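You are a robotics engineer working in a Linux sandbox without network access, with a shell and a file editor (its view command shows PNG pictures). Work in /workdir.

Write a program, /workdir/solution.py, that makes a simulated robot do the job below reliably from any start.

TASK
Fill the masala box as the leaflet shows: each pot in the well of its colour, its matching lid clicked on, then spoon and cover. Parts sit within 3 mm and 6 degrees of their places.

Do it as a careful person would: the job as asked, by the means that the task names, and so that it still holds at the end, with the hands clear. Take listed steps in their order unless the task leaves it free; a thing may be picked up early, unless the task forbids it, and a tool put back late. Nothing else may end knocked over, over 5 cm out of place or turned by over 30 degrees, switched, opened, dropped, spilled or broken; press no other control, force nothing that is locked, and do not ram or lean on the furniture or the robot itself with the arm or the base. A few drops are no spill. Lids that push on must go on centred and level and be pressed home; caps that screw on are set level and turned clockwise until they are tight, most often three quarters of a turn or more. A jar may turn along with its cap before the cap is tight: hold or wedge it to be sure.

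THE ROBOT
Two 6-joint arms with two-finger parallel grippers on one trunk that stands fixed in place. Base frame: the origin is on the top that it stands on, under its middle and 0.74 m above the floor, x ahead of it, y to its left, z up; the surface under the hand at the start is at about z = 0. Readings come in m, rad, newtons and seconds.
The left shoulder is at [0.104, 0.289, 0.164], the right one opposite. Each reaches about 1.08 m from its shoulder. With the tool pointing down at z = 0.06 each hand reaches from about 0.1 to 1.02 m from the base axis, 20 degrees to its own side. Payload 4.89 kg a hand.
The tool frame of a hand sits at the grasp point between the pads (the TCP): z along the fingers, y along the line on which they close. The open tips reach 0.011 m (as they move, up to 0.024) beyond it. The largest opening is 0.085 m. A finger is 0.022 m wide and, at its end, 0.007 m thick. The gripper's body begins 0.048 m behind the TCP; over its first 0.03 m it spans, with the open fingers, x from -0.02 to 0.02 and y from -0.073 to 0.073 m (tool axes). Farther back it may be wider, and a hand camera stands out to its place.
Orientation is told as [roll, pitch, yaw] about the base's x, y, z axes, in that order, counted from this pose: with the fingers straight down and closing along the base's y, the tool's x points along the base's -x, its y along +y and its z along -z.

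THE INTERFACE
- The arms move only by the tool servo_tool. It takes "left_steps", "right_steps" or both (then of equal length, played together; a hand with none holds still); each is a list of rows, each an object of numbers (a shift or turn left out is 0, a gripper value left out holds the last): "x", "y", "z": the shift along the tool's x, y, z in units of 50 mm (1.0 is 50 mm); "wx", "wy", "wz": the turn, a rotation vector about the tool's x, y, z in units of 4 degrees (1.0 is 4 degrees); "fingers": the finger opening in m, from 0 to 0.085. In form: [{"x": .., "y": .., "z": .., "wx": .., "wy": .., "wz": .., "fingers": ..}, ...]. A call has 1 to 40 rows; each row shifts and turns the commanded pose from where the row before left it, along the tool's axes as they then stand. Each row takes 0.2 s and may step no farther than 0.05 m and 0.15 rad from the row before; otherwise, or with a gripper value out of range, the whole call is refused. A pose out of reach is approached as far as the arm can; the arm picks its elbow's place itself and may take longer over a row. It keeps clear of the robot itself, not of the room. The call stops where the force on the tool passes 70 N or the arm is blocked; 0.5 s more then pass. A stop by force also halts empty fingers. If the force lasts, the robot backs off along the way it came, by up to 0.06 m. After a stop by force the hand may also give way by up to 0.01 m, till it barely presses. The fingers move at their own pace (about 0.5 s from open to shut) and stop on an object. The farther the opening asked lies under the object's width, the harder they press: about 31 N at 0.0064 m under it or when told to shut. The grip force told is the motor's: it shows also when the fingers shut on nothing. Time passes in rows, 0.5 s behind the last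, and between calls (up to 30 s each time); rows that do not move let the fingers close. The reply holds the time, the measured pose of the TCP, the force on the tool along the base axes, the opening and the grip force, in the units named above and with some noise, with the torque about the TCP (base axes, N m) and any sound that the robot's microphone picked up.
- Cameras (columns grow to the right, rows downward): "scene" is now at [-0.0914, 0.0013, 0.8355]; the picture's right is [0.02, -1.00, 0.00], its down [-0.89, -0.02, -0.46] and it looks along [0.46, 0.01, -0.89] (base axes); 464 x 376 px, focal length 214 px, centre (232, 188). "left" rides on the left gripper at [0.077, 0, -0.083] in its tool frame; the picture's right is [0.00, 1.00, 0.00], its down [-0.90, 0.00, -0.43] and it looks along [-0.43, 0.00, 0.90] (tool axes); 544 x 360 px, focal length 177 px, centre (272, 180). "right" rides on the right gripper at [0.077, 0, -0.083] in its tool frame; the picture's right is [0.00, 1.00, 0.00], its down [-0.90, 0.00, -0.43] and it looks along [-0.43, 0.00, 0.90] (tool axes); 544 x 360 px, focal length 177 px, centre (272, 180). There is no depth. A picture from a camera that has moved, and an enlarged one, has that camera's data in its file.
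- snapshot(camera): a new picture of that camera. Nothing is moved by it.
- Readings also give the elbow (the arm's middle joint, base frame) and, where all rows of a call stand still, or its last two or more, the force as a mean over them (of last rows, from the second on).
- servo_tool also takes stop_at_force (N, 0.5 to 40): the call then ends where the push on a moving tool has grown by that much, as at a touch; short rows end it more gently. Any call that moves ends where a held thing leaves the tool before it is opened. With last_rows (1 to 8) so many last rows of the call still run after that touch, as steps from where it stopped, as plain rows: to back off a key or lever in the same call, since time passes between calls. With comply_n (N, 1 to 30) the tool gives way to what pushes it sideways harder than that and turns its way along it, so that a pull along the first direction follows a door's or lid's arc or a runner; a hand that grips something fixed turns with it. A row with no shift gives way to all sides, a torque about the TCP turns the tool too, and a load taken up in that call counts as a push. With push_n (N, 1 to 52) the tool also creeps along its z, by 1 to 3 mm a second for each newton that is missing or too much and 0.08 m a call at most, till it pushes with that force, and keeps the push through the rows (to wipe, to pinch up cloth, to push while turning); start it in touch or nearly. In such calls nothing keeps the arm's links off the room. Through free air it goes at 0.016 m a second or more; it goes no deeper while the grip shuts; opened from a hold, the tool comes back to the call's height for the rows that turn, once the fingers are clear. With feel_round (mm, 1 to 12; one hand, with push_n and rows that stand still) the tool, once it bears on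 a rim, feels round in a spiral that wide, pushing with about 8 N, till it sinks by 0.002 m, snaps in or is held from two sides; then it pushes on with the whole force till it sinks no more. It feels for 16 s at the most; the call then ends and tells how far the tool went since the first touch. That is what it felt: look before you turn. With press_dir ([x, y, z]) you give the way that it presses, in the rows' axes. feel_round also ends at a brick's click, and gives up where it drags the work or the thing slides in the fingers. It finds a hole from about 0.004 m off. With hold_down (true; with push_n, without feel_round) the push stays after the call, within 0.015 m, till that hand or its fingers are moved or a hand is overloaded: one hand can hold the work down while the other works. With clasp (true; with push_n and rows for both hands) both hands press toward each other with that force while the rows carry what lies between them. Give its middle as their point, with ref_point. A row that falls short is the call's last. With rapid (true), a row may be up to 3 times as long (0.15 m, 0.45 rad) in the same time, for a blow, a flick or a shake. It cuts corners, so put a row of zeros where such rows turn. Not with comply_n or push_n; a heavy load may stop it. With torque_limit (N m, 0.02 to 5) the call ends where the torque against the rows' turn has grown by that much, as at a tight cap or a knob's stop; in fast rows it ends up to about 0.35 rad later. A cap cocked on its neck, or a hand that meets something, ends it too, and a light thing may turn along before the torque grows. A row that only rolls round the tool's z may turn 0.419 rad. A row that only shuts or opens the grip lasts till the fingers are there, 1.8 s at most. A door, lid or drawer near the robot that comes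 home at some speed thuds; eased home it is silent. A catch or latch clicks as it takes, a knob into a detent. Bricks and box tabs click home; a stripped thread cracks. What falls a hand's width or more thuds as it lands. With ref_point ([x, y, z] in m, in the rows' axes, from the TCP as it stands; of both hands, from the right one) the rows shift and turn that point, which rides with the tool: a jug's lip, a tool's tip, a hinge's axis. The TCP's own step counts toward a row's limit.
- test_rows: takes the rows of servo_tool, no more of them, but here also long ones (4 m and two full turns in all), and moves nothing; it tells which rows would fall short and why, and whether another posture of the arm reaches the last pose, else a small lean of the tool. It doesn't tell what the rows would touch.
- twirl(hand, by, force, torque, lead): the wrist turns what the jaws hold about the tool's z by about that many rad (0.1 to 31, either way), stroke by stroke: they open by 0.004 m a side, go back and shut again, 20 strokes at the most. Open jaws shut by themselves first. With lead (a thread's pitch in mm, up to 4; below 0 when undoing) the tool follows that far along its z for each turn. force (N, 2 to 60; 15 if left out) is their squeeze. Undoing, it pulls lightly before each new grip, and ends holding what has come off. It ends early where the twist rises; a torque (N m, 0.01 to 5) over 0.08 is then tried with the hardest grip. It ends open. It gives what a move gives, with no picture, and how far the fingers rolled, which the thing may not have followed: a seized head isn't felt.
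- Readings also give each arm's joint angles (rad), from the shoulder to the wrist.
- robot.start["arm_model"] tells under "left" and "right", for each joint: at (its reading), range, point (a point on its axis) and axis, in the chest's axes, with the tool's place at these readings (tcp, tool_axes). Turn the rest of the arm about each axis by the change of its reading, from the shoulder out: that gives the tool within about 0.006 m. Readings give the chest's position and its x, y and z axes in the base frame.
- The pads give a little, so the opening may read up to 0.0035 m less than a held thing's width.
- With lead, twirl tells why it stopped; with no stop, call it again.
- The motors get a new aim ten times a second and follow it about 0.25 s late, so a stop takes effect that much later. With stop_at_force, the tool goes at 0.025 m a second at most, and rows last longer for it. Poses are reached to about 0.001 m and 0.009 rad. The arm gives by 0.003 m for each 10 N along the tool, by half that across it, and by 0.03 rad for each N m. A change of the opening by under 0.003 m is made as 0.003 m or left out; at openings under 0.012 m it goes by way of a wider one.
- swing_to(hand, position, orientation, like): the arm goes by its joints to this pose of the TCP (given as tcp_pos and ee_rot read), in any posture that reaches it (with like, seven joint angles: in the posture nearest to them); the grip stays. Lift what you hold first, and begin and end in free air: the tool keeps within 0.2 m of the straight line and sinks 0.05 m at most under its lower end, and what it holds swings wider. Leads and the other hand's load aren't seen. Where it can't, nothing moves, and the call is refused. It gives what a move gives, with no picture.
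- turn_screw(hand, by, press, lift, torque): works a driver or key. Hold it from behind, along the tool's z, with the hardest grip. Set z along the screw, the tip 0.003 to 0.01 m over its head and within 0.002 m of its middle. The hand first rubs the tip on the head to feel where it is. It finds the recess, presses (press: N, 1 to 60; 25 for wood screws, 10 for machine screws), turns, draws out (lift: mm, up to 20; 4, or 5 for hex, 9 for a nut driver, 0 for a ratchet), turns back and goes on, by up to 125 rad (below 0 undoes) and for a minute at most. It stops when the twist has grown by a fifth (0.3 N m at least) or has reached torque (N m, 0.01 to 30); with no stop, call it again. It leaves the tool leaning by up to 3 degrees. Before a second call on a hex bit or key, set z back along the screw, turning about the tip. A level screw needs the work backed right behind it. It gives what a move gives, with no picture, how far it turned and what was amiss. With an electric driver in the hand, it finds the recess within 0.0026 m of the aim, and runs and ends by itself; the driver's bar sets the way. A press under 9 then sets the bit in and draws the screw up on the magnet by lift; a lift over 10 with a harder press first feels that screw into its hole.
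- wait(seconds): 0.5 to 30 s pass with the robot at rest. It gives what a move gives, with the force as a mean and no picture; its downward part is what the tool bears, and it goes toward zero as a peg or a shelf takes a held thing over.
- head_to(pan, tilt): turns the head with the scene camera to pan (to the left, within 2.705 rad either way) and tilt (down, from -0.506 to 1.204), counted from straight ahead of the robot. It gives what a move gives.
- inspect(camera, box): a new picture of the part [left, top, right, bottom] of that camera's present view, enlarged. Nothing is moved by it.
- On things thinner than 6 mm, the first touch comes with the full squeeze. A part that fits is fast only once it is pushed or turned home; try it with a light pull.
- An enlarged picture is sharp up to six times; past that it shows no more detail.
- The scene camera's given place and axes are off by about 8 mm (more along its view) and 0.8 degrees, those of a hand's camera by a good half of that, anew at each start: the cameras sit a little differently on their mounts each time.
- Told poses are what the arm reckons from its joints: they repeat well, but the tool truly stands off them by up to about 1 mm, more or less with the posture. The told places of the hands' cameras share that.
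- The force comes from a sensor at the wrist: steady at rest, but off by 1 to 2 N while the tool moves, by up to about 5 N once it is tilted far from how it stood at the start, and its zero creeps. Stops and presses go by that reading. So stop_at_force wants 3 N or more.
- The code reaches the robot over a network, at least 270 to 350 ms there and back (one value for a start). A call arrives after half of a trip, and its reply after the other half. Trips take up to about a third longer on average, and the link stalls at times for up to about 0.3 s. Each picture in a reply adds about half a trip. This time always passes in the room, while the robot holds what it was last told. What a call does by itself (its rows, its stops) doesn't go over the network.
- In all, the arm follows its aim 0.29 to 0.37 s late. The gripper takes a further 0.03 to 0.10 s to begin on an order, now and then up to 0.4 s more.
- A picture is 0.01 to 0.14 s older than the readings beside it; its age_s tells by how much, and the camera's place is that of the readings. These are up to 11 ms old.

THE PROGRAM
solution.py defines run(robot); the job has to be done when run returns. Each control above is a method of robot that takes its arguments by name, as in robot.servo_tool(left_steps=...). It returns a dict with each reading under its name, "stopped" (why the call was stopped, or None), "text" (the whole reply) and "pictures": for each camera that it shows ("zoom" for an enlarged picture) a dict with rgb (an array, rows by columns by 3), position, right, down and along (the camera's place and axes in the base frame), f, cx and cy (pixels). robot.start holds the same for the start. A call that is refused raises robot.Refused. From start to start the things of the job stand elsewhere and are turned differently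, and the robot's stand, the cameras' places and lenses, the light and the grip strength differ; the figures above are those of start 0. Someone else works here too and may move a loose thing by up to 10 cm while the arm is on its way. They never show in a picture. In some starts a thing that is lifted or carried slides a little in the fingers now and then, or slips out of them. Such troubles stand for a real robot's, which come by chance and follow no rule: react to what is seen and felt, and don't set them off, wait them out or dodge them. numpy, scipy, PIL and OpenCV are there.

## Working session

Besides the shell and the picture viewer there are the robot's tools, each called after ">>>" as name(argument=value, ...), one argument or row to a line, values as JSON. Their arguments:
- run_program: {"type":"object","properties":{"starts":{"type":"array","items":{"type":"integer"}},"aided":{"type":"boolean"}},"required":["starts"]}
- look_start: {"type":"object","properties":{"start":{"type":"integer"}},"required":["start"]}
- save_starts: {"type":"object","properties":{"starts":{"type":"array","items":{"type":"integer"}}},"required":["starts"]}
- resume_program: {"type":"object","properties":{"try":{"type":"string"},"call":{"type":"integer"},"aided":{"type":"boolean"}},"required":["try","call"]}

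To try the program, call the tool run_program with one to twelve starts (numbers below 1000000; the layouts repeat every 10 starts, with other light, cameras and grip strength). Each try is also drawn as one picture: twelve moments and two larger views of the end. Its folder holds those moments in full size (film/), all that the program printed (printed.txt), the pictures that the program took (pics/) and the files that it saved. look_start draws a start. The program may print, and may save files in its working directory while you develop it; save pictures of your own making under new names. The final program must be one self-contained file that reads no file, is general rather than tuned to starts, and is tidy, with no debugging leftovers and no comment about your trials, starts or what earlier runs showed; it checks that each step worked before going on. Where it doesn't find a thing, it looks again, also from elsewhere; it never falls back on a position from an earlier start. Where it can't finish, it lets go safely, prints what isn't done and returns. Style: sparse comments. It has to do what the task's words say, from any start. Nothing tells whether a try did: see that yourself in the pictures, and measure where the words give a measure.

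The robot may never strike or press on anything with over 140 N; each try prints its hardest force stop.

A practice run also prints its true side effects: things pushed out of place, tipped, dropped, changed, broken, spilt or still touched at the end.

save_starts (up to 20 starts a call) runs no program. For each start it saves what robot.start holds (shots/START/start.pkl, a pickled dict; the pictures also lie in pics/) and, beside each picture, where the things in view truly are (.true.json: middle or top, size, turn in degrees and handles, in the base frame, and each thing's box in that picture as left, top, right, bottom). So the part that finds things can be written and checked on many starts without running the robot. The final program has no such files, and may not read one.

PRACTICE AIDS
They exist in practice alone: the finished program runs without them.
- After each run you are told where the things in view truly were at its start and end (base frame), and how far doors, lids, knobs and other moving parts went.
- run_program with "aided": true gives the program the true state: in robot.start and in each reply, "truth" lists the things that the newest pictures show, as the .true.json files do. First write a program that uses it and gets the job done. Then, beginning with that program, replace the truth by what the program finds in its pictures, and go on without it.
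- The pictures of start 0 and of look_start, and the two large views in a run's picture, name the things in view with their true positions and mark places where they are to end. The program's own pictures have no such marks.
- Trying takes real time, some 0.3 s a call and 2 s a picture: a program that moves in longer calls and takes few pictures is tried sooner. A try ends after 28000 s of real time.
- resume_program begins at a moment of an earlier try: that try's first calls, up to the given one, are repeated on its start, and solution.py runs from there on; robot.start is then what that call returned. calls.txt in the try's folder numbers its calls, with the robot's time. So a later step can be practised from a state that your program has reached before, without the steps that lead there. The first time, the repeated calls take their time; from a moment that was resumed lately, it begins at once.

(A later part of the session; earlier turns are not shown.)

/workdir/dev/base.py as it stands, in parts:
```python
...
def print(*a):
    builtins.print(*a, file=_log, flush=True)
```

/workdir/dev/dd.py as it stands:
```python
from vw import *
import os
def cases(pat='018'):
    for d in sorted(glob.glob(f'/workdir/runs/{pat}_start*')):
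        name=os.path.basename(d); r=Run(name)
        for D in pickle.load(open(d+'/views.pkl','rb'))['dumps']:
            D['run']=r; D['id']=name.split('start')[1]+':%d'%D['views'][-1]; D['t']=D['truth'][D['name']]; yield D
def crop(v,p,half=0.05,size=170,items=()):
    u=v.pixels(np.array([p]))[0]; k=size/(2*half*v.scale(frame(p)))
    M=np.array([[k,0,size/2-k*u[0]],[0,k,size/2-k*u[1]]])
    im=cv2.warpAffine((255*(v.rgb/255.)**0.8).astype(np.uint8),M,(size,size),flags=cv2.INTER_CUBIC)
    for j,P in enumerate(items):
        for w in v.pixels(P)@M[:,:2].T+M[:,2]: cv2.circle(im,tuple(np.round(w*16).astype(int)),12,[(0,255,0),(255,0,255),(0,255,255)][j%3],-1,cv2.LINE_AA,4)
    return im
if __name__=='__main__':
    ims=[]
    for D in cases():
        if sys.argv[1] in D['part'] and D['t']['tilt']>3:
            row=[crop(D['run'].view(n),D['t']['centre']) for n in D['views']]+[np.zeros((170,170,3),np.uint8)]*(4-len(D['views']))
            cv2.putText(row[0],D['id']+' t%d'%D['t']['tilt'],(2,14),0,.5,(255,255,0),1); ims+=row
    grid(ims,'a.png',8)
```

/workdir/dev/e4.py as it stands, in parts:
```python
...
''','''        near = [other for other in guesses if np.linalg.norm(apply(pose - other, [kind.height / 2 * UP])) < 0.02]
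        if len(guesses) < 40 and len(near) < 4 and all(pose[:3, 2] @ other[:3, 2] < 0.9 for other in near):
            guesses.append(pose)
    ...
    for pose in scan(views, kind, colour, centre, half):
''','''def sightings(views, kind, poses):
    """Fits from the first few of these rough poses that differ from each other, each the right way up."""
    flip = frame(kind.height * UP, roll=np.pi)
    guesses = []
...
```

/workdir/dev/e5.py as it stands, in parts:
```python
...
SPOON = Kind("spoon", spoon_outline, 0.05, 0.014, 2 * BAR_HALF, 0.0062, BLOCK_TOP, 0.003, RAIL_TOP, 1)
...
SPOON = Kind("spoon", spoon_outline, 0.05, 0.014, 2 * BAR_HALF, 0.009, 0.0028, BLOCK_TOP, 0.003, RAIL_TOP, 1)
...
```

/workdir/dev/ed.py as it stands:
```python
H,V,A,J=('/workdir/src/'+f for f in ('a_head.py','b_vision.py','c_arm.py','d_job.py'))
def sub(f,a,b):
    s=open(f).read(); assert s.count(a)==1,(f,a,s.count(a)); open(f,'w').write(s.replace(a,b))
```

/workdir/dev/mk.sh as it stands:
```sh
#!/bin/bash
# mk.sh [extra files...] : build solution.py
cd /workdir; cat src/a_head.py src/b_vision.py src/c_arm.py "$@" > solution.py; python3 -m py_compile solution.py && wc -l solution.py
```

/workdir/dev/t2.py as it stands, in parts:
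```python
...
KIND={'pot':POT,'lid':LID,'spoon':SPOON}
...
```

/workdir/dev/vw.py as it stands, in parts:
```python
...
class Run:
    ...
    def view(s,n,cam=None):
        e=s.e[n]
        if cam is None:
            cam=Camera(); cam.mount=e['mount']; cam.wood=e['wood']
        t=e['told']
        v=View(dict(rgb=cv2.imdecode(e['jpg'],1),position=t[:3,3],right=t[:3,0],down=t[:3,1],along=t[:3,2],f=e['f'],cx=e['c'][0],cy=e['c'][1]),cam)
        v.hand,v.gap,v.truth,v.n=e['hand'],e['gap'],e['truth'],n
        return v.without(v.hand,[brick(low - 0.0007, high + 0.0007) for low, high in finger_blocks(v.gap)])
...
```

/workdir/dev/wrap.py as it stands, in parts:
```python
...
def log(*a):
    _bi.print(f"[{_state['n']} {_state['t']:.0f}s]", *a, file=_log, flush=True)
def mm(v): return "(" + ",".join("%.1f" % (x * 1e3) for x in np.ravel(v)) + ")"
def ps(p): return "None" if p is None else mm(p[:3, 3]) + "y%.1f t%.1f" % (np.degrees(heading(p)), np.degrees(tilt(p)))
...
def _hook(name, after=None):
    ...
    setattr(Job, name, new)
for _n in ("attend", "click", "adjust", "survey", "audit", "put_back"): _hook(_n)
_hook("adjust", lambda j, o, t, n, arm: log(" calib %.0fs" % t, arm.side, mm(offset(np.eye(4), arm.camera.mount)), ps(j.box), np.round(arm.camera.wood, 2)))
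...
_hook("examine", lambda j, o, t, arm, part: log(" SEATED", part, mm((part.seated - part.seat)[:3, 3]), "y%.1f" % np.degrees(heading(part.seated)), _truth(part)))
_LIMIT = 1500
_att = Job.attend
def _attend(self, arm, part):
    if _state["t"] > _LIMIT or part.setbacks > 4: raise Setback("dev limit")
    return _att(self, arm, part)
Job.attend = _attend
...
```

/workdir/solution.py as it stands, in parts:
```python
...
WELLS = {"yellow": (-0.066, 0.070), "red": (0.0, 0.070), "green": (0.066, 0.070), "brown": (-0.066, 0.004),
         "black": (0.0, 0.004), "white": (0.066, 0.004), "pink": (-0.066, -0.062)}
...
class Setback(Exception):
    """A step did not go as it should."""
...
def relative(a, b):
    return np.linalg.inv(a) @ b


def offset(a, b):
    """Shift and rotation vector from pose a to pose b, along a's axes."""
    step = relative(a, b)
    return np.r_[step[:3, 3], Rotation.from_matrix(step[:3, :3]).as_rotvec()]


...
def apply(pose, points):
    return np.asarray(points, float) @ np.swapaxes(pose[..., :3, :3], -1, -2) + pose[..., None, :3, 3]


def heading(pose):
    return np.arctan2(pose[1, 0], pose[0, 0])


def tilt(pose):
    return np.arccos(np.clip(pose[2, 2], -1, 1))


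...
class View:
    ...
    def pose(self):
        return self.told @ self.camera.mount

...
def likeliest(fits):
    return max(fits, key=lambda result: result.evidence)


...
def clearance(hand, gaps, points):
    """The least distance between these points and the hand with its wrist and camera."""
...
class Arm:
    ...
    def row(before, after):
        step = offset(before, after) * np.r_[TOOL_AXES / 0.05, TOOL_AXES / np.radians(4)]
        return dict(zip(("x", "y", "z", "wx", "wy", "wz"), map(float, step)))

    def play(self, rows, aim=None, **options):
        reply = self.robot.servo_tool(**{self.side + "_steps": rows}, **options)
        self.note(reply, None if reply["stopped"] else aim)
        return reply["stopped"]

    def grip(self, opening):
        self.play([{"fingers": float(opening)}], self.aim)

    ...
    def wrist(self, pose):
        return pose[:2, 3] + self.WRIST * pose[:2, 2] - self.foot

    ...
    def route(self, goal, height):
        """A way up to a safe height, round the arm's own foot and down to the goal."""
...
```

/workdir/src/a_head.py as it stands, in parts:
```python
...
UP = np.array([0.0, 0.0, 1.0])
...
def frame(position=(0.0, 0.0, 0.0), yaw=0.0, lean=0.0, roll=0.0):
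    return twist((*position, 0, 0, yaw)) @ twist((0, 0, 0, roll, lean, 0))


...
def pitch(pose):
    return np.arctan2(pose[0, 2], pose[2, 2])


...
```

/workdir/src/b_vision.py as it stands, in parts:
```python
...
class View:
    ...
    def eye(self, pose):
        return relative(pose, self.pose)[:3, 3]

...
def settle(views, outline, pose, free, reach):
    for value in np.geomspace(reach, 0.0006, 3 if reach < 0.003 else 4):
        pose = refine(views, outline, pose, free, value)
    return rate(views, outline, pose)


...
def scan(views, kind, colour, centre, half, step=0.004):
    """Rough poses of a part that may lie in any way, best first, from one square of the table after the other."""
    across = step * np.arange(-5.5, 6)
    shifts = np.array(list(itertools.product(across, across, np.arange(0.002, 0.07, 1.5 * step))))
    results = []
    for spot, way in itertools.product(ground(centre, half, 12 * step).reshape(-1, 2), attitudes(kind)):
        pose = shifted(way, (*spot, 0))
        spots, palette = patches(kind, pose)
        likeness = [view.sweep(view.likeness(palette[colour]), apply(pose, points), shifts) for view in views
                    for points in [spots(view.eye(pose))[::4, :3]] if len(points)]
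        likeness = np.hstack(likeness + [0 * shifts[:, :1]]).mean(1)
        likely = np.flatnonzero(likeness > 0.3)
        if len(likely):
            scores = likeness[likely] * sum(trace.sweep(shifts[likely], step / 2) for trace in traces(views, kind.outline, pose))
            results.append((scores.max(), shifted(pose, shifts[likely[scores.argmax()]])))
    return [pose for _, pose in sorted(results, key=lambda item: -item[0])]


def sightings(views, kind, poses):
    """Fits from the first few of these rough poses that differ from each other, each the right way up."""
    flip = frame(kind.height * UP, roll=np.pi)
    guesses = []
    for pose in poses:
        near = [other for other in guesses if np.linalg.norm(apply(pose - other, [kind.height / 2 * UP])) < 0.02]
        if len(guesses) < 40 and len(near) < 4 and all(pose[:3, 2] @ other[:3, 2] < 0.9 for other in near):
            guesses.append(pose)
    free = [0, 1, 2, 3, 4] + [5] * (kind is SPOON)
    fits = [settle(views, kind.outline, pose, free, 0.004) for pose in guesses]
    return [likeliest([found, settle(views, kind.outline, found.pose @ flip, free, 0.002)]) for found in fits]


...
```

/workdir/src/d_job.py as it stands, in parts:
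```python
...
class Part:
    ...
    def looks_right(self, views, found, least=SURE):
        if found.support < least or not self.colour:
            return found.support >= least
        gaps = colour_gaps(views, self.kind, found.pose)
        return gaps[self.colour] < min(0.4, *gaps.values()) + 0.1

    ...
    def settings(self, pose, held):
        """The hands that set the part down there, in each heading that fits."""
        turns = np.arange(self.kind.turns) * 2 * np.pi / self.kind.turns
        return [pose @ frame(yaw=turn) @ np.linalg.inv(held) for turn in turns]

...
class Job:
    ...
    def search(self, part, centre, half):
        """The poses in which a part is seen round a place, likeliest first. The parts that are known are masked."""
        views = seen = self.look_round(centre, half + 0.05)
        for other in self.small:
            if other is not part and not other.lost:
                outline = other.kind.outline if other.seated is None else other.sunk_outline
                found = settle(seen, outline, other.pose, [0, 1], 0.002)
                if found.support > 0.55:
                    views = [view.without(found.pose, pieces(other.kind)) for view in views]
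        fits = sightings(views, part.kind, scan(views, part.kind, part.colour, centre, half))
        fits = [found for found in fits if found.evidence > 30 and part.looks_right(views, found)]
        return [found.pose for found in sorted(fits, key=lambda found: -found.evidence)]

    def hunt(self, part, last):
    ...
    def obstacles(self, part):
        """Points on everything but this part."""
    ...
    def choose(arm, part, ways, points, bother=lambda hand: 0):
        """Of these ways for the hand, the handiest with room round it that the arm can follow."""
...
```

```bash
cd /workdir/dev; cat > t5.py <<'E'
from t2 import *
rows=[]
for D in C:
    kind=KIND[D['part'].split()[-1]]; P=T[D['id']]
    views=[D['run'].view(n) for n in D['views']]
    free=[0,1,2,3,4]+[5]*(kind is SPOON)
    a=settle(views,kind.outline,P,free,0.002); b=settle(views,kind.outline,P@frame(kind.height*UP,roll=np.pi),free,0.002)
    rows.append('%s t%d %.2f/%.2f %.0f/%.0f'%(D['part'][:2]+D['part'][-3],D['t']['tilt'],a.support,b.support,a.evidence,b.evidence))
rows.sort(key=lambda r:r[2])
for i in range(0,len(rows),5): print(' | '.join(rows[i:i+5]))
E
python3 t5.py; sleep 420; tail -n +13 t2.log | paste -d'|' - -
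```

```text
yel t78 0.58/0.54 163/142 | rel t0 0.80/0.65 220/217 | yel t25 0.68/0.57 167/168 | rel t180 0.74/0.76 278/199 | grl t0 0.73/0.58 185/172
brl t0 0.68/0.58 164/175 | bll t161 0.63/0.65 202/145 | whl t30 0.73/0.56 173/147 | yel t164 0.62/0.63 201/140 | rel t180 0.72/0.74 267/194
grl t10 0.67/0.52 117/101 | brl t59 0.50/0.49 104/116 | bll t0 0.76/0.59 195/180 | whl t45 0.69/0.58 183/179 | pil t0 0.06/0.06 -106/-149
yel t14 0.74/0.60 186/186 | rel t14 0.72/0.58 188/173 | grl t154 0.57/0.59 126/91 | brl t25 0.61/0.53 136/142 | bll t18 0.64/0.50 151/125
pil t0 0.07/0.06 -94/-142 | spo t32 0.73/0.77 177/145 | spo t0 0.76/0.74 187/139 | yep t161 0.70/0.56 118/99 | rep t85 0.59/0.41 147/59
grp t0 0.60/0.58 121/87 | brp t89 0.68/0.59 158/113 | blp t118 0.62/0.45 162/85 | whp t90 0.22/0.26 -7/-2 | pip t180 0.60/0.45 77/56
yep t90 0.61/0.51 191/117 | rep t0 0.64/0.61 173/120 | grp t0 0.67/0.66 145/110 | brp t90 0.57/0.41 103/47 | blp t90 0.52/0.40 128/59
whp t90 0.50/0.34 104/20 | pip t0 0.62/0.58 160/106 | yep t0 0.65/0.60 176/117 | rep t90 0.56/0.39 146/57 | grp t66 0.57/0.50 152/116
brp t0 0.69/0.65 189/125 | blp t90 0.59/0.42 144/65 | whp t84 0.56/0.44 138/76 | yep t0 0.66/0.62 135/92 | rep t0 0.66/0.64 181/132
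grp t180 0.70/0.53 124/93 | brp t90 0.60/0.43 147/76 | blp t29 0.74/0.69 241/160 | whp t90 0.58/0.46 147/86 | pip t90 0.47/0.33 90/19
3:209 brp 53s T q0.57 e103 g0.07 #21 1 F e75 q0.45 g0.13 t7 d235|3:233 blp 72s T q0.52 e128 g0.04 #0 1 F e48 q0.39 g0.04 t89 d9
5:186 yel 18s T q0.61 e193 g0.10 #1 1 F e181 q0.59 g0.10 t177 d5|5:210 rel 16s T q0.73 e266 g0.10 #0 1 F e201 q0.62 g0.11 t162 d6
5:231 grl 14s T q0.66 e114 g0.05 #0 1 F e3 q0.31 g0.06 t106 d37|3:257 whp 74s T q0.50 e104 g0.03 #0 1 F e22 q0.35 g0.29 t89 d220
5:255 brl 42s T NONE F e115 q0.49 g0.06 t123 d1|5:345 whl 70s T q0.69 e183 g0.03 #0 1 F e87 q0.45 g0.30 t153 d85
5:435 spo 41s T q0.73 e176 g0.05 #8 1 F e75 q0.48 g0.25 t28 d72|7:210 yel 18s T q0.73 e185 g0.04 #1 1 F e187 q0.60 g0.10 t166 d1
7:234 rel 18s T q0.72 e187 g0.13 #2 1 F e29 q0.35 g0.18 t94 d32|7:261 grl 14s T q0.56 e122 g0.20 #0 1 F e112 q0.54 g0.20 t164 d5
7:285 brl 35s T NONE F e135 q0.62 g0.11 t9 d5|8:129 rep 22s T q0.56 e146 g0.06 #6 1 F e30 q0.38 g0.07 t176 d125
7:309 bll 58s T q0.63 e145 g0.06 #2 1 F e96 q0.45 g0.06 t145 d6|8:153 grp 22s T q0.56 e146 g0.10 #0 1 F e64 q0.42 g0.10 t104 d5
8:201 blp 72s T q0.59 e144 g0.08 #3 1 F e27 q0.35 g0.20 t109 d142|9:182 grp 17s T q0.71 e126 g0.03 #0 1 F e77 q0.50 g0.20 t5 d109
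8:225 whp 72s T q0.56 e139 g0.06 #9 1 F e76 q0.45 g0.27 t2 d122|9:206 brp 51s T q0.60 e147 g0.03 #6 1 F e106 q0.61 g0.05 t173 d266
9:230 blp 67s T q0.74 e240 g0.03 #0 1 F e92 q0.48 g0.02 t20 d8|
```

```bash
cd /workdir/dev; cat > e7.py <<'E'
from ed import *
sub(V,'np.arange(0.002, 0.07, 1.5 * step)','np.arange(0.002, 0.07, 0.007)')
sub(V,'''def sightings(views, kind, poses):
    """Fits from the first few of these rough poses that differ from each other, each the right way up."""
''','''def sightings(views, kind, poses, crowd):
    """Fits from the first rough poses, at most `crowd` in a place, each the right way up. The clearest comes first."""
    def clearness(found):
        return found.evidence * abs(found.support - 0.3)

''')
sub(V,'len(near) < 4 and all(pose[:3, 2] @ other[:3, 2] < 0.9 for other in near)','len(near) < crowd and all(apart_turn(pose, other) for other in near)')
sub(V,'all(apart_turn(pose, other) for other in near)','all(np.abs(pose - other)[:3, :3].max() > 0.2 for other in near)')
sub(V,'''    return [likeliest([found, settle(views, kind.outline, found.pose @ flip, free, 0.002)]) for found in fits]
''','''    fits = [max(found, settle(views, kind.outline, found.pose @ flip, free, 0.002), key=clearness) for found in fits]
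    return sorted(fits, key=clearness, reverse=True)
''')
sub(J,'''        fits = sightings(views, part.kind, scan(views, part.kind, part.colour, centre, half))
        fits = [found for found in fits if found.evidence > 30 and part.looks_right(views, found)]
        return [found.pose for found in sorted(fits, key=lambda found: -found.evidence)]
''','''        fits = sightings(views, part.kind, scan(views, part.kind, part.colour, centre, half), 5 if half else 20)
        return [found.pose for found in fits if found.evidence > 30 and part.looks_right(views, found)]
''')
s=open('wrap.py').read()
a=s.index('for _n in ("attend"'); b=s.index('_LIMIT =')
s=s[:a]+'''for _n in ("attend", "click", "adjust", "survey", "audit", "put_back", "hunt", "hand_over"): _hook(_n)
def _name(part):
    N = dict(zip(WELLS, ("turmeric", "chilli", "fenugreek", "cumin", "mustard", "salt", "rock salt")))
    return {"pot": N.get(part.colour, "") + " pot", "lid": part.colour + " spice lid", "spoon": "wooden spice spoon", "cover": "masala box cover"}[part.kind.name]
def _truth(part):
    t = _state["truth"].get(_name(part))
    return "" if t is None else "true %s f%.0f y%.0f t%.0f" % (mm(t["centre"]), 1e3 * t["foot_top_z"][0], t["yaw"], t["tilt"])
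def _mid(part, pose): return mm(apply(pose, [part.kind.height / 2 * UP])) + "t%.0f" % np.degrees(tilt(pose))
_hook("adjust", lambda j, o, t, n: log(" calib %.0fs" % t, j.arm.side, mm(offset(np.eye(4), j.arm.camera.mount)), ps(j.box), np.round(j.arm.camera.wood, 2)))
_hook("take_stock", lambda j, o, t, v: log(" stock %.0fs" % t, "tray", ps(j.tray), "lost:", "; ".join(str(p) for p in j.small if p.lost)))
_hook("search", lambda j, o, t, part, centre, half: log(" SEARCH %.0fs" % t, part, mm(centre), half, "views", _last[0], len(o), *[_mid(part, p) for p in o[:2]], _truth(part)))
_last = [0]
_hook("look_round", lambda j, o, t, *a: _last.__setitem__(0, [v.n for v in o]))
_ch = Job.choose
def _choose(arm, part, ways, points, *a):
    t = _time.process_time(); o = _ch(arm, part, ways, points, *a)
    log(" chose %.0fs" % (_time.process_time() - t), arm.side, ps(o), "room", mm(clearance(o, part.fingers, points)), "r", mm(np.linalg.norm(arm.wrist(o))), "rel %.0f" % np.degrees(pitch(relative(o, part.pose))))
    return o
Job.choose = staticmethod(_choose)
_wu = Job.weigh_up
def _weigh(self, part, view):
    old = part.held; _wu(self, part, view); d = offset(old, part.held)
    log(" SLID" if np.linalg.norm(d[:3]) > 0.002 or np.linalg.norm(d[3:]) > 0.05 else " held", part, mm(d), _truth(part))
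Job.weigh_up = _weigh
_lw = Job.lower
def _lower(self, part, seat):
    arm = self.arm
    log(" over", part, mm(offset(seat, arm.pose @ part.held)[:2])); _lw(self, part, seat); log(" down", part, mm(offset(seat, arm.pose @ part.held)))
Job.lower = _lower
_hook("examine", lambda j, o, t, part: log(" SEATED", part, mm((part.seated - part.seat)[:3, 3]), "y%.1f" % np.degrees(heading(part.seated)), _truth(part)))
'''+s[b:]
s=s.replace('def _attend(self, arm, part):','def _attend(self, part):').replace('_att(self, arm, part)','_att(self, part)').replace('_LIMIT = 1500','_LIMIT = 2600').replace('part.setbacks > 4','part.setbacks > 5')
open('wrap.py','w').write(s)
open('drop.py','w').write('''

# ---- dev only: let go on purpose in mid-carry, to practise the recovery ----
_rng = None
_place = Job.place
def _drop_place(self, part):
    global _rng, _victims
    arm = self.arm
    if _rng is None:
        _rng = np.random.default_rng(int(abs(self.robot.start["left_tcp_pos"][0]) * 1e4) + _SALT); _victims = _pick_victims(self, _rng)
    if part not in _victims:
        return _place(self, part)
    _victims.remove(part)
    hands = [hand for hand in part.settings(self.box @ part.seat, part.held)]
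    hand = self.choose(arm, part, [[part.hover(hand), hand] for hand in hands], self.obstacles(part))
    hover = part.hover(hand); way = [arm.aim, *arm.route(hover, hover[2, 3])[:-1]]
    k = int(_rng.integers(2, len(way)))
    rows = [arm.row(a, b) | ({"fingers": part.kind.width + 0.008} if i >= k - 1 else {}) for i, (a, b) in enumerate(itertools.pairwise(way[:k + 2]))]
    arm.play(rows); arm.grip(0.08)
    log("DROPPED", part, "at", mm(arm.pose[:3, 3]))
    raise Setback("dropped on purpose")
Job.place = _drop_place
''')
open('d_pots.py','w').write('''
_SALT = 1
def _pick_victims(self, rng): return self.small[:3]
_att2 = Job.attend
def _attend2(self, part):
    if part is self.small[3]: raise Setback("dev stop")
    return _att2(self, part)
Job.attend = _attend2
''')
E
python3 e7.py; cd ..; dev/mk.sh src/d_job.py dev/wrap.py dev/drop.py dev/d_pots.py; cat dev/show.sh; python3 -m pyflakes solution.py 2>&1 | head
```

```text
1616 solution.py
#!/bin/bash
sed -E 's/  mv / mv /; s/\{"?.?(left|right)(_mean| joints).*$//; s/stopped in row ([0-9]+) \([a-z]+ hand\): the force on the tool changed.*/STOP row \1/; s/\{.name.: [^,]*, //; s/.size.: \[[^]]*\], //; s/ +/ /g' "$@"
python3.13: No module named pyflakes
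```

>>> run_program(
  starts=[3,8,9,0],
  aided=true,
)

```text
start 3: the program ran to its end; ended at 1114 s after 504 calls; force stops 0; side effects: none; picture: runs/019_start3/film.png
truly, at the start (base frame, m): masala box base middle [0.291, 0.089, 0.022], turned -86.0 degrees; turmeric pot middle [0.45, 0.435, 0.027], turned -89.0 degrees; chilli pot middle [0.378, 0.512, 0.027], turned -89.0 degrees; fenugreek pot middle [0.454, 0.279, 0.027], turned -89.0 degrees; cumin pot middle [0.382, 0.356, 0.027], turned -89.0 degrees; mustard pot middle [0.449, 0.513, 0.027], turned -89.0 degrees; salt pot middle [0.38, 0.434, 0.027], turned -89.0 degrees; rock salt pot middle [0.452, 0.357, 0.027], turned -89.0 degrees; wooden spice spoon middle [0.272, 0.509, 0.011], turned 1.0 degrees; masala box cover middle [0.276, -0.201, 0.042], turned -78.0 degrees; yellow spice lid middle [0.24, 0.353, 0.01], turned 91.0 degrees; red spice lid middle [0.313, 0.276, 0.01], turned 91.0 degrees; green spice lid middle [0.383, 0.278, 0.01], turned 91.0 degrees; brown spice lid middle [0.165, 0.514, 0.006], turned -151.0 degrees; black spice lid middle [0.311, 0.354, 0.01], turned 91.0 degrees; white spice lid middle [0.242, 0.275, 0.01], turned 91.0 degrees
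truly, at the end (base frame, m): masala box base middle [0.291, 0.089, 0.022], turned -86.0 degrees; turmeric pot middle [0.357, 0.159, 0.043], turned -153.0 degrees; chilli pot middle [0.361, 0.094, 0.043], turned -129.0 degrees; fenugreek pot middle [0.393, 0.492, 0.027], turned -21.0 degrees; cumin pot middle [0.382, 0.356, 0.027], turned -89.0 degrees; mustard pot middle [0.451, 0.515, 0.027], turned -89.0 degrees; salt pot middle [0.38, 0.434, 0.027], turned -89.0 degrees; rock salt pot middle [0.452, 0.357, 0.027], turned -89.0 degrees; wooden spice spoon middle [0.272, 0.509, 0.011], turned 1.0 degrees; masala box cover middle [0.276, -0.201, 0.042], turned -78.0 degrees; yellow spice lid middle [0.24, 0.353, 0.01], turned 91.0 degrees; red spice lid middle [0.313, 0.276, 0.01], turned 91.0 degrees; green spice lid middle [0.383, 0.278, 0.01], turned 91.0 degrees; brown spice lid middle [0.165, 0.514, 0.006], turned -151.0 degrees; black spice lid middle [0.311, 0.354, 0.01], turned 91.0 degrees; white spice lid middle [0.242, 0.275, 0.01], turned 91.0 degrees
Stopped: dev limit. Not done: green pot, brown pot, black pot, white pot, pink pot, yellow lid, red lid, green lid, brown lid, black lid, white lid, pink lid, spoon, cover.

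start 8: the program ran to its end; ended at 584 s after 273 calls; force stops 0; side effects: none; picture: runs/019_start8/film.png
truly, at the start (base frame, m): masala box base middle [0.286, -0.031, 0.022], turned 98.0 degrees; turmeric pot middle [0.459, 0.329, 0.027], turned -90.0 degrees; chilli pot middle [0.388, 0.419, 0.027], turned 114.0 degrees; fenugreek pot middle [0.459, 0.173, 0.027], turned -90.0 degrees; cumin pot middle [0.388, 0.251, 0.027], turned -90.0 degrees; mustard pot middle [0.459, 0.407, 0.027], turned -90.0 degrees; salt pot middle [0.388, 0.329, 0.027], turned -90.0 degrees; rock salt pot middle [0.459, 0.251, 0.027], turned -90.0 degrees; wooden spice spoon middle [0.282, 0.407, 0.011], turned 0.0 degrees; masala box cover middle [0.38, -0.386, 0.042], turned -93.0 degrees; yellow spice lid middle [0.247, 0.251, 0.01], turned 90.0 degrees; red spice lid middle [0.318, 0.173, 0.01], turned 90.0 degrees; green spice lid middle [0.388, 0.173, 0.01], turned 90.0 degrees; brown spice lid middle [0.138, 0.275, 0.006], turned -146.0 degrees; black spice lid middle [0.318, 0.251, 0.01], turned 90.0 degrees; white spice lid middle [0.247, 0.173, 0.01], turned 90.0 degrees
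truly, at the end (base frame, m): masala box base middle [0.287, -0.032, 0.022], turned 99.0 degrees; turmeric pot middle [0.227, -0.109, 0.043], turned 25.0 degrees; chilli pot middle [0.217, -0.044, 0.043], turned 54.0 degrees; fenugreek pot middle [0.208, 0.023, 0.043], turned -22.0 degrees; cumin pot middle [0.389, 0.251, 0.027], turned -90.0 degrees; mustard pot middle [0.459, 0.407, 0.027], turned -90.0 degrees; salt pot middle [0.388, 0.329, 0.027], turned -90.0 degrees; rock salt pot middle [0.459, 0.251, 0.027], turned -90.0 degrees; wooden spice spoon middle [0.282, 0.407, 0.011], turned 0.0 degrees; masala box cover middle [0.38, -0.386, 0.042], turned -93.0 degrees; yellow spice lid middle [0.247, 0.251, 0.01], turned 90.0 degrees; red spice lid middle [0.317, 0.173, 0.01], turned 90.0 degrees; green spice lid middle [0.358, 0.206, 0.01], turned 67.0 degrees; brown spice lid middle [0.138, 0.275, 0.006], turned -146.0 degrees; black spice lid middle [0.318, 0.251, 0.01], turned 90.0 degrees; white spice lid middle [0.247, 0.173, 0.01], turned 90.0 degrees
Stopped: dev stop. Not done: brown pot, black pot, white pot, pink pot, yellow lid, red lid, green lid, brown lid, black lid, white lid, pink lid, spoon, cover.

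start 9: the program ran to its end; ended at 549 s after 259 calls; force stops 0; side effects: none; picture: runs/019_start9/film.png
truly, at the start (base frame, m): masala box base middle [0.316, 0.072, 0.022], turned -87.0 degrees; turmeric pot middle [0.459, 0.429, 0.027], turned -90.0 degrees; chilli pot middle [0.388, 0.507, 0.027], turned -90.0 degrees; fenugreek pot middle [0.459, 0.273, 0.027], turned -90.0 degrees; cumin pot middle [0.388, 0.351, 0.027], turned -90.0 degrees; mustard pot middle [0.462, 0.517, 0.027], turned 107.0 degrees; salt pot middle [0.388, 0.429, 0.027], turned -90.0 degrees; rock salt pot middle [0.459, 0.351, 0.027], turned -90.0 degrees; wooden spice spoon middle [0.282, 0.507, 0.011], turned 0.0 degrees; masala box cover middle [0.256, -0.23, 0.042], turned -175.0 degrees; yellow spice lid middle [0.247, 0.351, 0.01], turned 90.0 degrees; red spice lid middle [0.318, 0.273, 0.01], turned 90.0 degrees; green spice lid middle [0.388, 0.273, 0.01], turned 90.0 degrees; brown spice lid middle [0.247, 0.429, 0.01], turned 90.0 degrees; black spice lid middle [0.318, 0.351, 0.01], turned 90.0 degrees; white spice lid middle [0.247, 0.273, 0.01], turned 90.0 degrees
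truly, at the end (base frame, m): masala box base middle [0.316, 0.072, 0.022], turned -87.0 degrees; turmeric pot middle [0.383, 0.141, 0.043], turned -174.0 degrees; chilli pot middle [0.386, 0.076, 0.043], turned -149.0 degrees; fenugreek pot middle [0.39, 0.01, 0.043], turned -132.0 degrees; cumin pot middle [0.389, 0.351, 0.027], turned -90.0 degrees; mustard pot middle [0.462, 0.517, 0.027], turned 107.0 degrees; salt pot middle [0.388, 0.429, 0.027], turned -90.0 degrees; rock salt pot middle [0.459, 0.351, 0.027], turned -90.0 degrees; wooden spice spoon middle [0.282, 0.507, 0.011], turned 0.0 degrees; masala box cover middle [0.256, -0.23, 0.042], turned -175.0 degrees; yellow spice lid middle [0.247, 0.351, 0.01], turned 90.0 degrees; red spice lid middle [0.318, 0.273, 0.01], turned 90.0 degrees; green spice lid middle [0.388, 0.273, 0.01], turned 90.0 degrees; brown spice lid middle [0.247, 0.429, 0.01], turned 90.0 degrees; black spice lid middle [0.318, 0.351, 0.01], turned 90.0 degrees; white spice lid middle [0.247, 0.273, 0.01], turned 90.0 degrees
Stopped: dev stop. Not done: brown pot, black pot, white pot, pink pot, yellow lid, red lid, green lid, brown lid, black lid, white lid, pink lid, spoon, cover.

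start 0: the program ran to its end; ended at 1058 s after 452 calls; force stops 0; side effects: none; picture: runs/019_start0/film.png
truly, at the start (base frame, m): masala box base middle [0.331, -0.008, 0.022], turned -178.0 degrees; turmeric pot middle [0.459, 0.329, 0.027], turned -90.0 degrees; chilli pot middle [0.388, 0.407, 0.027], turned -90.0 degrees; fenugreek pot middle [0.459, 0.173, 0.027], turned -90.0 degrees; cumin pot middle [0.388, 0.251, 0.027], turned -90.0 degrees; mustard pot middle [0.459, 0.407, 0.027], turned -90.0 degrees; salt pot middle [0.388, 0.329, 0.027], turned -90.0 degrees; rock salt pot middle [0.459, 0.251, 0.027], turned -90.0 degrees; wooden spice spoon middle [0.282, 0.407, 0.011], turned 0.0 degrees; masala box cover middle [0.354, -0.297, 0.042], turned -90.0 degrees; yellow spice lid middle [0.247, 0.251, 0.01], turned 90.0 degrees; red spice lid middle [0.318, 0.173, 0.01], turned 90.0 degrees; green spice lid middle [0.388, 0.173, 0.01], turned 90.0 degrees; black spice lid middle [0.318, 0.251, 0.01], turned 90.0 degrees; white spice lid middle [0.249, 0.163, 0.01], turned -84.0 degrees; pink spice lid middle [0.284, 0.337, 0.01], turned -117.0 degrees
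truly, at the end (base frame, m): masala box base middle [0.331, -0.008, 0.022], turned -178.0 degrees; turmeric pot middle [0.4, -0.075, 0.043], turned -38.0 degrees; chilli pot middle [0.353, 0.404, 0.027], turned -138.0 degrees; fenugreek pot middle [0.459, 0.173, 0.027], turned -90.0 degrees; cumin pot middle [0.388, 0.247, 0.027], turned -89.0 degrees; mustard pot middle [0.459, 0.407, 0.027], turned -90.0 degrees; salt pot middle [0.39, 0.351, 0.027], turned -91.0 degrees; rock salt pot middle [0.459, 0.251, 0.027], turned -90.0 degrees; wooden spice spoon middle [0.27, 0.406, 0.011], turned -3.0 degrees; masala box cover middle [0.354, -0.297, 0.042], turned -90.0 degrees; yellow spice lid middle [0.247, 0.251, 0.01], turned 90.0 degrees; red spice lid middle [0.318, 0.173, 0.01], turned 90.0 degrees; green spice lid middle [0.388, 0.173, 0.01], turned 90.0 degrees; brown spice lid middle [0.141, 0.294, 0.006], turned 97.0 degrees; black spice lid middle [0.317, 0.249, 0.01], turned 90.0 degrees; white spice lid middle [0.249, 0.163, 0.01], turned -84.0 degrees
Stopped: dev limit. Not done: red pot, green pot, brown pot, black pot, white pot, pink pot, yellow lid, red lid, green lid, brown lid, black lid, white lid, pink lid, spoon, cover.
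```

```bash
cd /workdir; cat > dev/sum.sh <<'E'
#!/bin/bash
# sum.sh RUN start... : the main events
r=$1; shift
for s in "$@"; do echo "--- $s"; grep -E "DROPPED|SEARCH|SETBACK|hand_over|put_back|SLID|Trace|Error${MORE:+|$MORE}" /workdir/runs/${r}_start$s/dev.txt | grep -v "on purpose" | sed -E 's/([0-9])\.[0-9]([,)])/\1\2/g; s/ views \[([0-9]+)[^]]*\]/ v\1/; s/ +/ /g' | cut -c1-${W:-170}; done
E
chmod +x dev/sum.sh; MORE=SEATED dev/sum.sh 019 8 9 3 0
```

```text
--- 8
[56 106s] DROPPED yellow pot at (295,-81,131)
[87 162s] SEARCH 21s yellow pot (345,-31) 0.144 v78 4 (285,-34,50)t61 (285,-34,50)t61 true (284,-36,50) f11 y-105 t60
[99 201s] SEARCH 5s yellow pot (285,-34) 0 v90 4 (285,-34,50)t60 (285,-34,50)t60 true (284,-36,50) f11 y-105 t60
[118 258s] SEATED yellow pot (-0,2,0) y0.0 true (227,-109,43) f20 y25 t0
[129 280s] DROPPED red pot at (303,91,131)
[160 334s] SEARCH 21s red pot (353,140) 0.144 v151 4 (321,162,38)t0 (322,161,38)t1 true (322,162,39) f16 y90 t0
[172 372s] SEARCH 5s red pot (321,162) 0 v163 2 (322,162,38)t0 (322,162,38)t0 true (322,162,39) f16 y90 t0
[189 411s] SEATED red pot (-0,1,0) y-0.0 true (217,-44,43) f20 y54 t0
[200 431s] DROPPED green pot at (356,80,130)
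[231 484s] SEARCH 19s green pot (405,130) 0.144 v222 1 (412,88,23)t90 true (412,87,23) f-3 y-180 t90
[243 520s] SEARCH 4s green pot (412,88) 0 v234 1 (412,88,23)t89 true (412,87,23) f-3 y-180 t90
[251 540s] == hand_over green pot
[272 582s] SEATED green pot (-0,0,0) y0.0 true (208,23,43) f20 y-22 t0
[272 582s] SETBACK dev stop
--- 9
[56 111s] DROPPED yellow pot at (436,144,132)
[87 166s] SEARCH 20s yellow pot (457,194) 0.144 v78 2 (483,174,22)t89 (483,175,23)t86 true (484,174,23) f0 y-94 t90
[99 204s] SEARCH 5s yellow pot (483,174) 0 v90 5 (483,174,22)t90 (483,174,22)t90 true (484,174,23) f0 y-94 t90
[107 228s] == hand_over yellow pot
[128 272s] SEATED yellow pot (0,0,0) y-0.0 true (383,141,43) f20 y-174 t0
[140 298s] DROPPED red pot at (406,273,131)
[171 355s] SEARCH 21s red pot (386,323) 0.144 v162 2 (404,345,72)t1 (404,346,79)t9 true (406,345,73) f50 y-108 t0
[183 395s] SEARCH 5s red pot (404,345) 0 v174 2 (404,345,71)t0 (404,345,71)t0 true (406,345,73) f50 y-108 t0
[200 435s] SEATED red pot (-0,0,0) y0.0 true (386,76,43) f20 y-149 t0
[211 454s] DROPPED green pot at (451,206,130)
[242 509s] SEARCH 4s green pot (458,273) 0 v233 7 (458,273,25)t0 (459,270,29)t10 true (459,273,27) f4 y-90 t0
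[258 546s] SEATED green pot (-0,0,0) y0.0 true (390,10,43) f20 y-132 t0
[258 546s] SETBACK dev stop
--- 3
[56 109s] DROPPED yellow pot at (435,333,130)
[87 163s] SEARCH 4s yellow pot (446,405) 0 v78 4 (446,405,26)t0 (446,405,26)t0 true (446,404,27) f4 y-87 t0
[104 202s] SEATED yellow pot (0,0,0) y-0.0 true (357,159,43) f20 y-153 t0
[115 223s] DROPPED red pot at (384,372,130)
[146 278s] SEARCH 19s red pot (377,422) 0.144 v137 2 (385,507,27)t89 (385,507,27)t89 true (385,507,27) f3 y-7 t90
[158 316s] SEARCH 5s red pot (385,507) 0 v149 5 (385,507,27)t89 (385,507,27)t90 true (385,507,27) f3 y-7 t90
[166 336s] == hand_over red pot
[169 348s] SETBACK the hand cannot get there with the red pot
[172 358s] == put_back red pot
[208 427s] SEARCH 19s red pot (428,-75) 0.144 v199 1 (405,-82,23)t90 true (404,-84,23) f-7 y117 t90
[220 465s] SEARCH 5s red pot (405,-82) 0 v211 3 (405,-82,23)t89 (405,-82,23)t89 true (404,-84,23) f-7 y117 t90
[228 484s] == hand_over red pot
[250 530s] SEATED red pot (-0,-0,0) y-0.0 true (361,94,43) f20 y-129 t0
[262 556s] DROPPED green pot at (407,-8,130)
[293 612s] SEARCH 19s green pot (454,42) 0.144 v284 8 (498,37,23)t178 (499,35,23)t169 true (497,36,23) f0 y-44 t180
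[305 649s] SEARCH 2s green pot (498,37) 0 v296 7 (498,37,23)t180 (498,37,23)t180 true (497,36,23) f0 y-44 t180
[313 671s] == hand_over green pot
[316 678s] SETBACK the hand cannot get there with the green pot
[319 688s] == put_back green pot
[355 759s] SEARCH 18s green pot (361,520) 0.144 v346 5 (355,523,26)t180 (355,523,26)t180 true (355,522,27) f4 y-69 t180
[367 795s] SEARCH 2s green pot (355,523) 0 v358 9 (355,522,27)t180 (355,523,27)t180 true (355,522,27) f4 y-69 t180
[375 814s] == hand_over green pot
[378 822s] SETBACK the hand cannot get there with the green pot
[381 832s] == put_back green pot
[417 901s] SEARCH 18s green pot (360,520) 0.144 v408 5 (359,521,26)t179 (359,521,26)t180 true (359,520,27) f4 y-94 t180
[429 937s] SEARCH 2s green pot (359,521) 0 v420 9 (359,520,27)t180 (359,521,27)t180 true (359,520,27) f4 y-94 t180
[437 955s] == hand_over green pot
[440 965s] SETBACK the hand cannot get there with the green pot
[443 975s] == put_back green pot
[479 1042s] SEARCH 18s green pot (391,460) 0.144 v470 4 (393,494,27)t93 (393,493,27)t90 true (393,492,27) f-5 y-21 t90
[491 1078s] SEARCH 5s green pot (393,494) 0 v482 3 (393,493,27)t90 (393,493,27)t91 true (393,492,27) f-5 y-21 t90
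[496 1100s] SETBACK the fingers met something beside the green pot
[502 1110s] SETBACK the fingers met something beside the green pot
[503 1112s] SETBACK dev limit
--- 0
[56 110s] DROPPED yellow pot at (454,-76,129)
[87 167s] SEARCH 21s yellow pot (459,-26) 0.144 v78 1 (484,-95,23)t89 true (484,-93,23) f-7 y117 t90
[99 206s] SEARCH 5s yellow pot (484,-95) 0 v90 2 (484,-95,23)t89 (484,-95,23)t89 true (484,-93,23) f-7 y117 t90
[107 231s] == hand_over yellow pot
[129 276s] SEATED yellow pot (-0,-0,0) y-0.0 true (400,-75,43) f20 y-38 t0
[141 301s] DROPPED red pot at (388,199,130)
[172 357s] SEARCH 19s red pot (388,249) 0.144 v163 3 (334,302,26)t90 (334,301,26)t91 true (333,304,27) f-5 y-150 t90
[184 396s] SEARCH 5s red pot (334,302) 0 v175 1 (334,302,27)t90 true (333,304,27) f-5 y-150 t90
[192 417s] == hand_over red pot
[195 427s] SETBACK the hand cannot get there with the red pot
[198 437s] == put_back red pot
[234 510s] SEARCH 19s red pot (395,415) 0.144 v225 3 (381,428,31)t76 (381,428,31)t78 true (380,431,31) f-5 y-154 t75
[246 547s] SEARCH 5s red pot (381,428) 0 v237 3 (381,428,31)t75 (381,428,31)t75 true (380,431,31) f-5 y-154 t75
[254 569s] == hand_over red pot
[257 578s] SETBACK the hand cannot get there with the red pot
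[260 589s] == put_back red pot
[296 660s] SEARCH 20s red pot (398,412) 0.144 v287 3 (338,377,27)t90 (338,377,27)t91 true (337,379,27) f-3 y48 t90
[308 699s] SEARCH 5s red pot (338,377) 0 v299 4 (338,377,27)t90 (338,377,27)t90 true (337,379,27) f-3 y48 t90
[316 721s] == hand_over red pot
[319 730s] SETBACK the hand cannot get there with the red pot
[322 740s] == put_back red pot
[358 812s] SEARCH 19s red pot (396,413) 0.144 v349 3 (327,357,27)t90 (327,357,26)t90 true (327,359,27) f-4 y-128 t90
[370 851s] SEARCH 5s red pot (327,357) 0 v361 3 (327,357,27)t89 (327,357,27)t89 true (327,359,27) f-4 y-128 t90
[378 872s] == hand_over red pot
[381 882s] SETBACK the hand cannot get there with the red pot
[384 892s] == put_back red pot
[420 964s] SEARCH 18s red pot (394,414) 0.144 v411 4 (324,364,26)t91 (324,363,26)t91 true (323,366,27) f0 y-128 t90
[432 1001s] SEARCH 5s red pot (324,364) 0 v423 4 (324,364,27)t89 (324,364,27)t89 true (323,366,27) f0 y-128 t90
[440 1022s] == hand_over red pot
[443 1032s] SETBACK the hand cannot get there with the red pot
[446 1042s] == put_back red pot
[451 1056s] SETBACK dev limit
```

```bash
cd /workdir; awk -F'[][ ]' '$2>=158 && $2<=170' runs/019_start3/dev.txt | grep -v " fit " | dev/show.sh | cut -c1-200; echo; awk -F'[][ ]' '$2>=221 && $2<=243' runs/019_start3/dev.txt | grep -v " fit " | dev/show.sh| cut -c1-200; echo; for s in 3 0 8 9; do grep -B9 "== hand_over" runs/019_start$s/dev.txt | grep chose; grep -A9 "== hand_over" runs/019_start$s/dev.txt | grep -E "chose|SETB|test"; done | cut -c1-200
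```

```text
[158 316s] SEARCH 5s red pot (385.6,507.4) 0 views [149, 152, 155, 158] 5 (385.2,507.4,27.4)t89 (385.1,507.4,27.4)t90 true (385.0,507.0,27.0) f3 y-7 t90
[159 316s] chose 0s left (381.7,494.7,38.7)y-96.8 t9.9 room (5.8) r (291.4) rel -89
[160 324s] mv l 6 (368.9,494.9,109.7) 0.18 -0.00 -1.69 F [0.5, 0.1, 0.4] gap 0.0573 0.1 
[161 324s] track 161 pot (382.1,484.1,27.5)y83.4 t89.4 q0.63 moved (-0.4,-0.5,0.4)
[162 328s] mv l 2 stop_at_force=5 (377.0,493.2,61.2) 0.18 -0.00 -1.69 F [-0.1, 0.2, 0.6] gap 0.0573 0.0 
[163 331s] mv l 8 stop_at_force=4 (380.5,492.9,38.7) 0.18 -0.00 -1.69 F [0.1, 0.2, 0.3] gap 0.0573 0.0 
[164 331s] track 164 pot (382.1,484.1,27.7)y83.4 t89.4 q0.65 moved (0.0,0.1,0.2)
[165 333s] mv l 1 (380.5,493.0,38.9) 0.18 -0.00 -1.69 F [0.2, 0.3, 0.4] gap 0.0451 43.6 
[166 336s] mv l 5 (368.2,494.7,110.4) 0.18 -0.00 -1.69 F [0.9, 0.0, -1.1] gap 0.0451 43.1 
[166 336s] == hand_over red pot
[167 339s] mv r 10 (419.9,-378.1,479.8) 0.00 -0.00 0.01 F [-0.5, 0.6, 0.5] gap 0.0573 0.0 
[168 348s] mv l 39 (329.9,59.5,349.8) 0.00 -0.01 0.78 F [-0.3, 0.9, -0.9] gap 0.0451 44.0 
[169 348s] track 169 pot (337.2,66.7,338.8)y44.7 t91.0 q0.68 moved (-0.1,-0.2,0.8)
[169 348s] held red pot (0.8,-0.0,0.2,-0.0,-25.8,0.0) true (320.0,49.0,338.0) f310 y135 t90
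[169 348s] SETBACK the hand cannot get there with the red pot
[170 350s] mv r 3 (419.8,-377.9,479.8) 0.00 -0.00 -0.00 F [-0.1, 0.7, 0.6] gap 0.0573 0.0 

[221 465s] chose 0s left (417.2,-76.7,35.0)y-152.9 t0.0 room (6.9) r (611.9) rel 89
[222 473s] mv l 6 (416.9,-77.7,107.6) 0.01 0.00 -2.67 F [0.3, 0.3, 0.5] gap 0.057 0.0 
[223 473s] track 223 pot (425.8,-72.0,22.7)y-152.9 t89.0 q0.61 moved (-0.3,0.2,-0.5)
[224 477s] mv l 2 stop_at_force=5 (416.6,-77.4,57.0) 0.01 0.00 -2.67 F [0.8, 0.0, 0.5] gap 0.057 0.0 
[225 480s] mv l 8 stop_at_force=4 (416.6,-77.2,34.4) -0.00 0.00 -2.67 F [0.3, 0.3, 0.5] gap 0.057 0.1 
[226 480s] track 226 pot (425.5,-72.3,22.2)y-152.9 t89.0 q0.67 moved (-0.4,-0.4,-0.5)
[227 482s] mv l 1 (416.7,-77.2,34.8) -0.00 0.00 -2.67 F [0.3, 0.3, 1.2] gap 0.0455 43.1 
[228 484s] mv l 5 (416.4,-77.3,106.5) -0.00 0.00 -2.67 F [0.2, 0.3, -0.2] gap 0.0455 43.2 
[228 484s] == hand_over red pot
[229 487s] mv r 10 (419.0,-379.1,480.5) 0.00 -0.00 0.00 F [0.1, 0.1, 0.7] gap 0.0573 0.1 
[230 492s] mv l 21 (328.7,-60.8,349.9) 0.00 0.02 -0.79 F [0.6, -0.1, -1.2] gap 0.0455 43.4 
[231 492s] track 231 pot (323.0,-53.8,337.3)y-44.9 t91.2 q0.81 moved (0.3,-0.3,-0.5)
[231 492s] held red pot (0.5,-0.0,0.4,0.0,22.3,-0.0) true (338.0,-71.0,338.0) f307 y-133 t91
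[232 492s] chose 0s right (356.6,-87.5,336.2)y-24.9 t91.2 room (5.1) r (494.6) rel 0
[233 498s] mv r 16 (398.8,-130.0,335.5) 1.63 1.22 0.84 F [1.0, -2.1, -1.3] gap 0.0573 0.1 
[234 498s] track 234 pot (322.3,-53.9,338.7)y-44.9 t91.2 q0.75 moved (-0.7,-0.1,1.4)
[235 502s] mv r 7 stop_at_force=6 (355.6,-88.2,337.8) 1.63 1.22 0.84 F [1.8, -1.8, -1.1] gap 0.0573 0.1 
[236 502s] track 236 pot (321.5,-53.5,338.4)y-44.9 t91.2 q0.74 moved (-0.8,0.4,-0.2)
[237 504s] mv r 1 stop_at_force=6 (355.5,-88.1,337.8) 1.63 1.22 0.84 F [1.4, -1.6, -1.0] gap 0.0573 0.0 
[238 506s] mv r 1 (355.3,-88.2,337.6) 1.63 1.22 0.84 F [1.2, -2.0, -1.5] gap 0.0459 43.7 
[239 507s] mv l 1 (328.7,-60.9,349.6) 0.00 0.02 -0.79 F [0.4, 0.0, -0.4] gap 0.0573 0.0 
[240 509s] mv r 5 (404.4,-137.2,336.3) 1.63 1.22 0.84 F [1.5, -1.8, -0.8] gap 0.0459 43.9 
[241 513s] mv l 14 (459.7,285.7,449.4) -0.00 -0.00 0.00 F [0.3, 0.1, 0.1] gap 0.0573 0.1 
[242 513s] chose 0s right (360.8,94.8,68.4)y48.5 t0.3 room (8.6) r (596.7) rel -113
[243 518s] mv r 17 (398.4,135.7,132.2) -0.01 -0.00 0.85 F [0.5, 0.1, 0.9] gap 0.0459 43.3 

[169 348s] SETBACK the hand cannot get there with the red pot
[232 492s]  chose 0s right (356.6,-87.5,336.2)y-24.9 t91.2 room (5.1) r (494.6) rel 0
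[316 678s] SETBACK the hand cannot get there with the green pot
[378 822s] SETBACK the hand cannot get there with the green pot
[440 965s] SETBACK the hand cannot get there with the green pot
[111 238s]  chose 0s right (358.0,-88.6,336.7)y14.8 t90.2 room (6.5) r (495.9) rel 0
[195 427s] SETBACK the hand cannot get there with the red pot
[257 578s] SETBACK the hand cannot get there with the red pot
[319 730s] SETBACK the hand cannot get there with the red pot
[381 882s] SETBACK the hand cannot get there with the red pot
[443 1032s] SETBACK the hand cannot get there with the red pot
[255 547s]  chose 0s right (356.6,-86.8,336.3)y44.5 t91.5 room (9.4) r (493.7) rel 0
[111 235s]  chose 0s right (356.2,-86.5,338.4)y44.5 t89.9 room (9.5) r (492.8) rel 0
```

```bash
cd /workdir; awk -F'[][ ]' '$2>=491 && $2<=503' runs/019_start3/dev.txt | grep -v " fit " | dev/show.sh | cut -c1-170;  awk -F'[][ ]' '$2>=440 && $2<=450' runs/019_start3/dev.txt | grep -v " fit " | dev/show.sh | cut -c1-170; cd dev; python3 vw.py 2 1.2 019_start3 488 494
```

```text
[491 1078s] SEARCH 5s green pot (393.9,494.2) 0 views [482, 485, 488, 491] 3 (393.7,493.9,27.5)t90 (393.8,493.9,27.5)t91 true (393.0,492.0,27.0) f-5 y-21 t90
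[492 1078s] chose 0s left (392.3,509.3,39.7)y63.2 t35.0 room (0.9) r (326.7) rel -109
[493 1094s] mv l 39 (365.4,536.7,99.9) -0.55 0.28 1.02 F [0.4, 1.8, 1.1] gap 0.0573 0.1 
[494 1094s] track 494 pot (406.6,514.5,21.2)y-111.4 t90.5 q0.57 moved (4.5,-0.8,-6.5)
[495 1097s] mv l 2 stop_at_force=5 (386.7,511.7,52.3) -0.55 0.28 1.02 F [0.6, 1.8, 0.8] gap 0.0573 0.1 
[496 1100s] mv l 8 stop_at_force=4 (393.6,509.4,39.8) -0.55 0.28 1.02 F [0.8, 1.4, 2.0] gap 0.0573 0.1 STOP touch 
[496 1100s] SETBACK the fingers met something beside the green pot
[497 1102s] mv l 5 (366.8,536.7,99.7) -0.55 0.28 1.02 F [0.7, 1.4, 0.3] gap 0.0573 0.1 
[497 1102s] == attend green pot
[498 1102s] chose 0s left (400.8,505.8,34.0)y69.3 t13.9 room (-4.8) r (293.9) rel -81
[499 1105s] mv l 8 (385.4,501.6,104.4) -0.18 -0.17 1.22 F [1.2, 0.7, 0.2] gap 0.0573 0.0 
[500 1105s] track 500 pot (401.8,514.6,28.2)y-111.4 t90.5 q0.69 moved (-4.8,0.1,7.0)
[501 1109s] mv l 1 stop_at_force=5 (391.4,506.7,62.6) -0.18 -0.17 1.22 F [0.8, 0.1, 0.4] gap 0.0573 0.0 
[502 1110s] mv l 8 stop_at_force=4 (391.7,506.4,60.4) -0.18 -0.17 1.22 F [0.9, 0.5, 0.5] gap 0.0573 0.0 STOP touch 
[502 1110s] SETBACK the fingers met something beside the green pot
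[503 1112s] mv l 5 (377.1,503.3,131.2) -0.18 -0.17 1.22 F [1.1, 0.6, -0.8] gap 0.0573 0.2 
[503 1112s] SETBACK dev limit
[440 965s] track 440 pot (330.4,60.0,349.1)y45.4 t89.9 q0.78 moved (-0.1,-0.1,-0.1)
[440 965s] held green pot (-0.1,0.0,0.1,0.0,0.0,0.0) true (313.0,42.0,350.0) f322 y-44 t90
[440 965s] SETBACK the hand cannot get there with the green pot
[441 967s] mv r 3 (419.2,-378.6,479.7) 0.00 -0.00 -0.00 F [-0.2, 0.3, 1.1] gap 0.0577 0.1 
[442 972s] mv l 17 (419.1,377.2,480.5) 0.00 0.00 0.00 F [0.3, 0.6, -0.8] gap 0.0455 43.7 
[443 975s] mv r 10 (389.1,-157.7,630.5) 0.00 -0.00 0.34 F [0.4, 0.3, 0.1] gap 0.0577 0.1 
[443 975s] == put_back green pot
[444 975s] chose 0s left (390.0,460.5,49.8)y-38.0 t0.0 room (12.8) r (332.5) rel -89
[445 979s] mv l 13 (388.7,459.5,132.7) 0.00 -0.00 -0.66 F [0.8, 0.4, -0.4] gap 0.0455 44.0 
[446 983s] mv l 30 stop_at_force=5 (389.7,460.0,96.3) 0.00 -0.00 -0.66 F [0.0, 0.9, 1.5] gap 0.0455 43.8 STOP touch 
[447 984s] mv l 1 (389.7,460.1,96.3) 0.00 -0.00 -0.66 F [0.3, 1.4, 0.0] gap 0.0573 0.0 
[448 986s] mv l 3 (389.6,459.3,168.2) 0.00 -0.00 -0.66 F [0.9, 0.5, -0.3] gap 0.0573 0.0 
[448 986s] == attend green pot
[448 986s] == survey 4
[448 986s] == audit
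[449 992s] mv l 22 (308.2,97.0,179.8) 0.00 -0.00 0.40 F [0.4, 1.3, -0.1] gap 0.0851 0.0 
```

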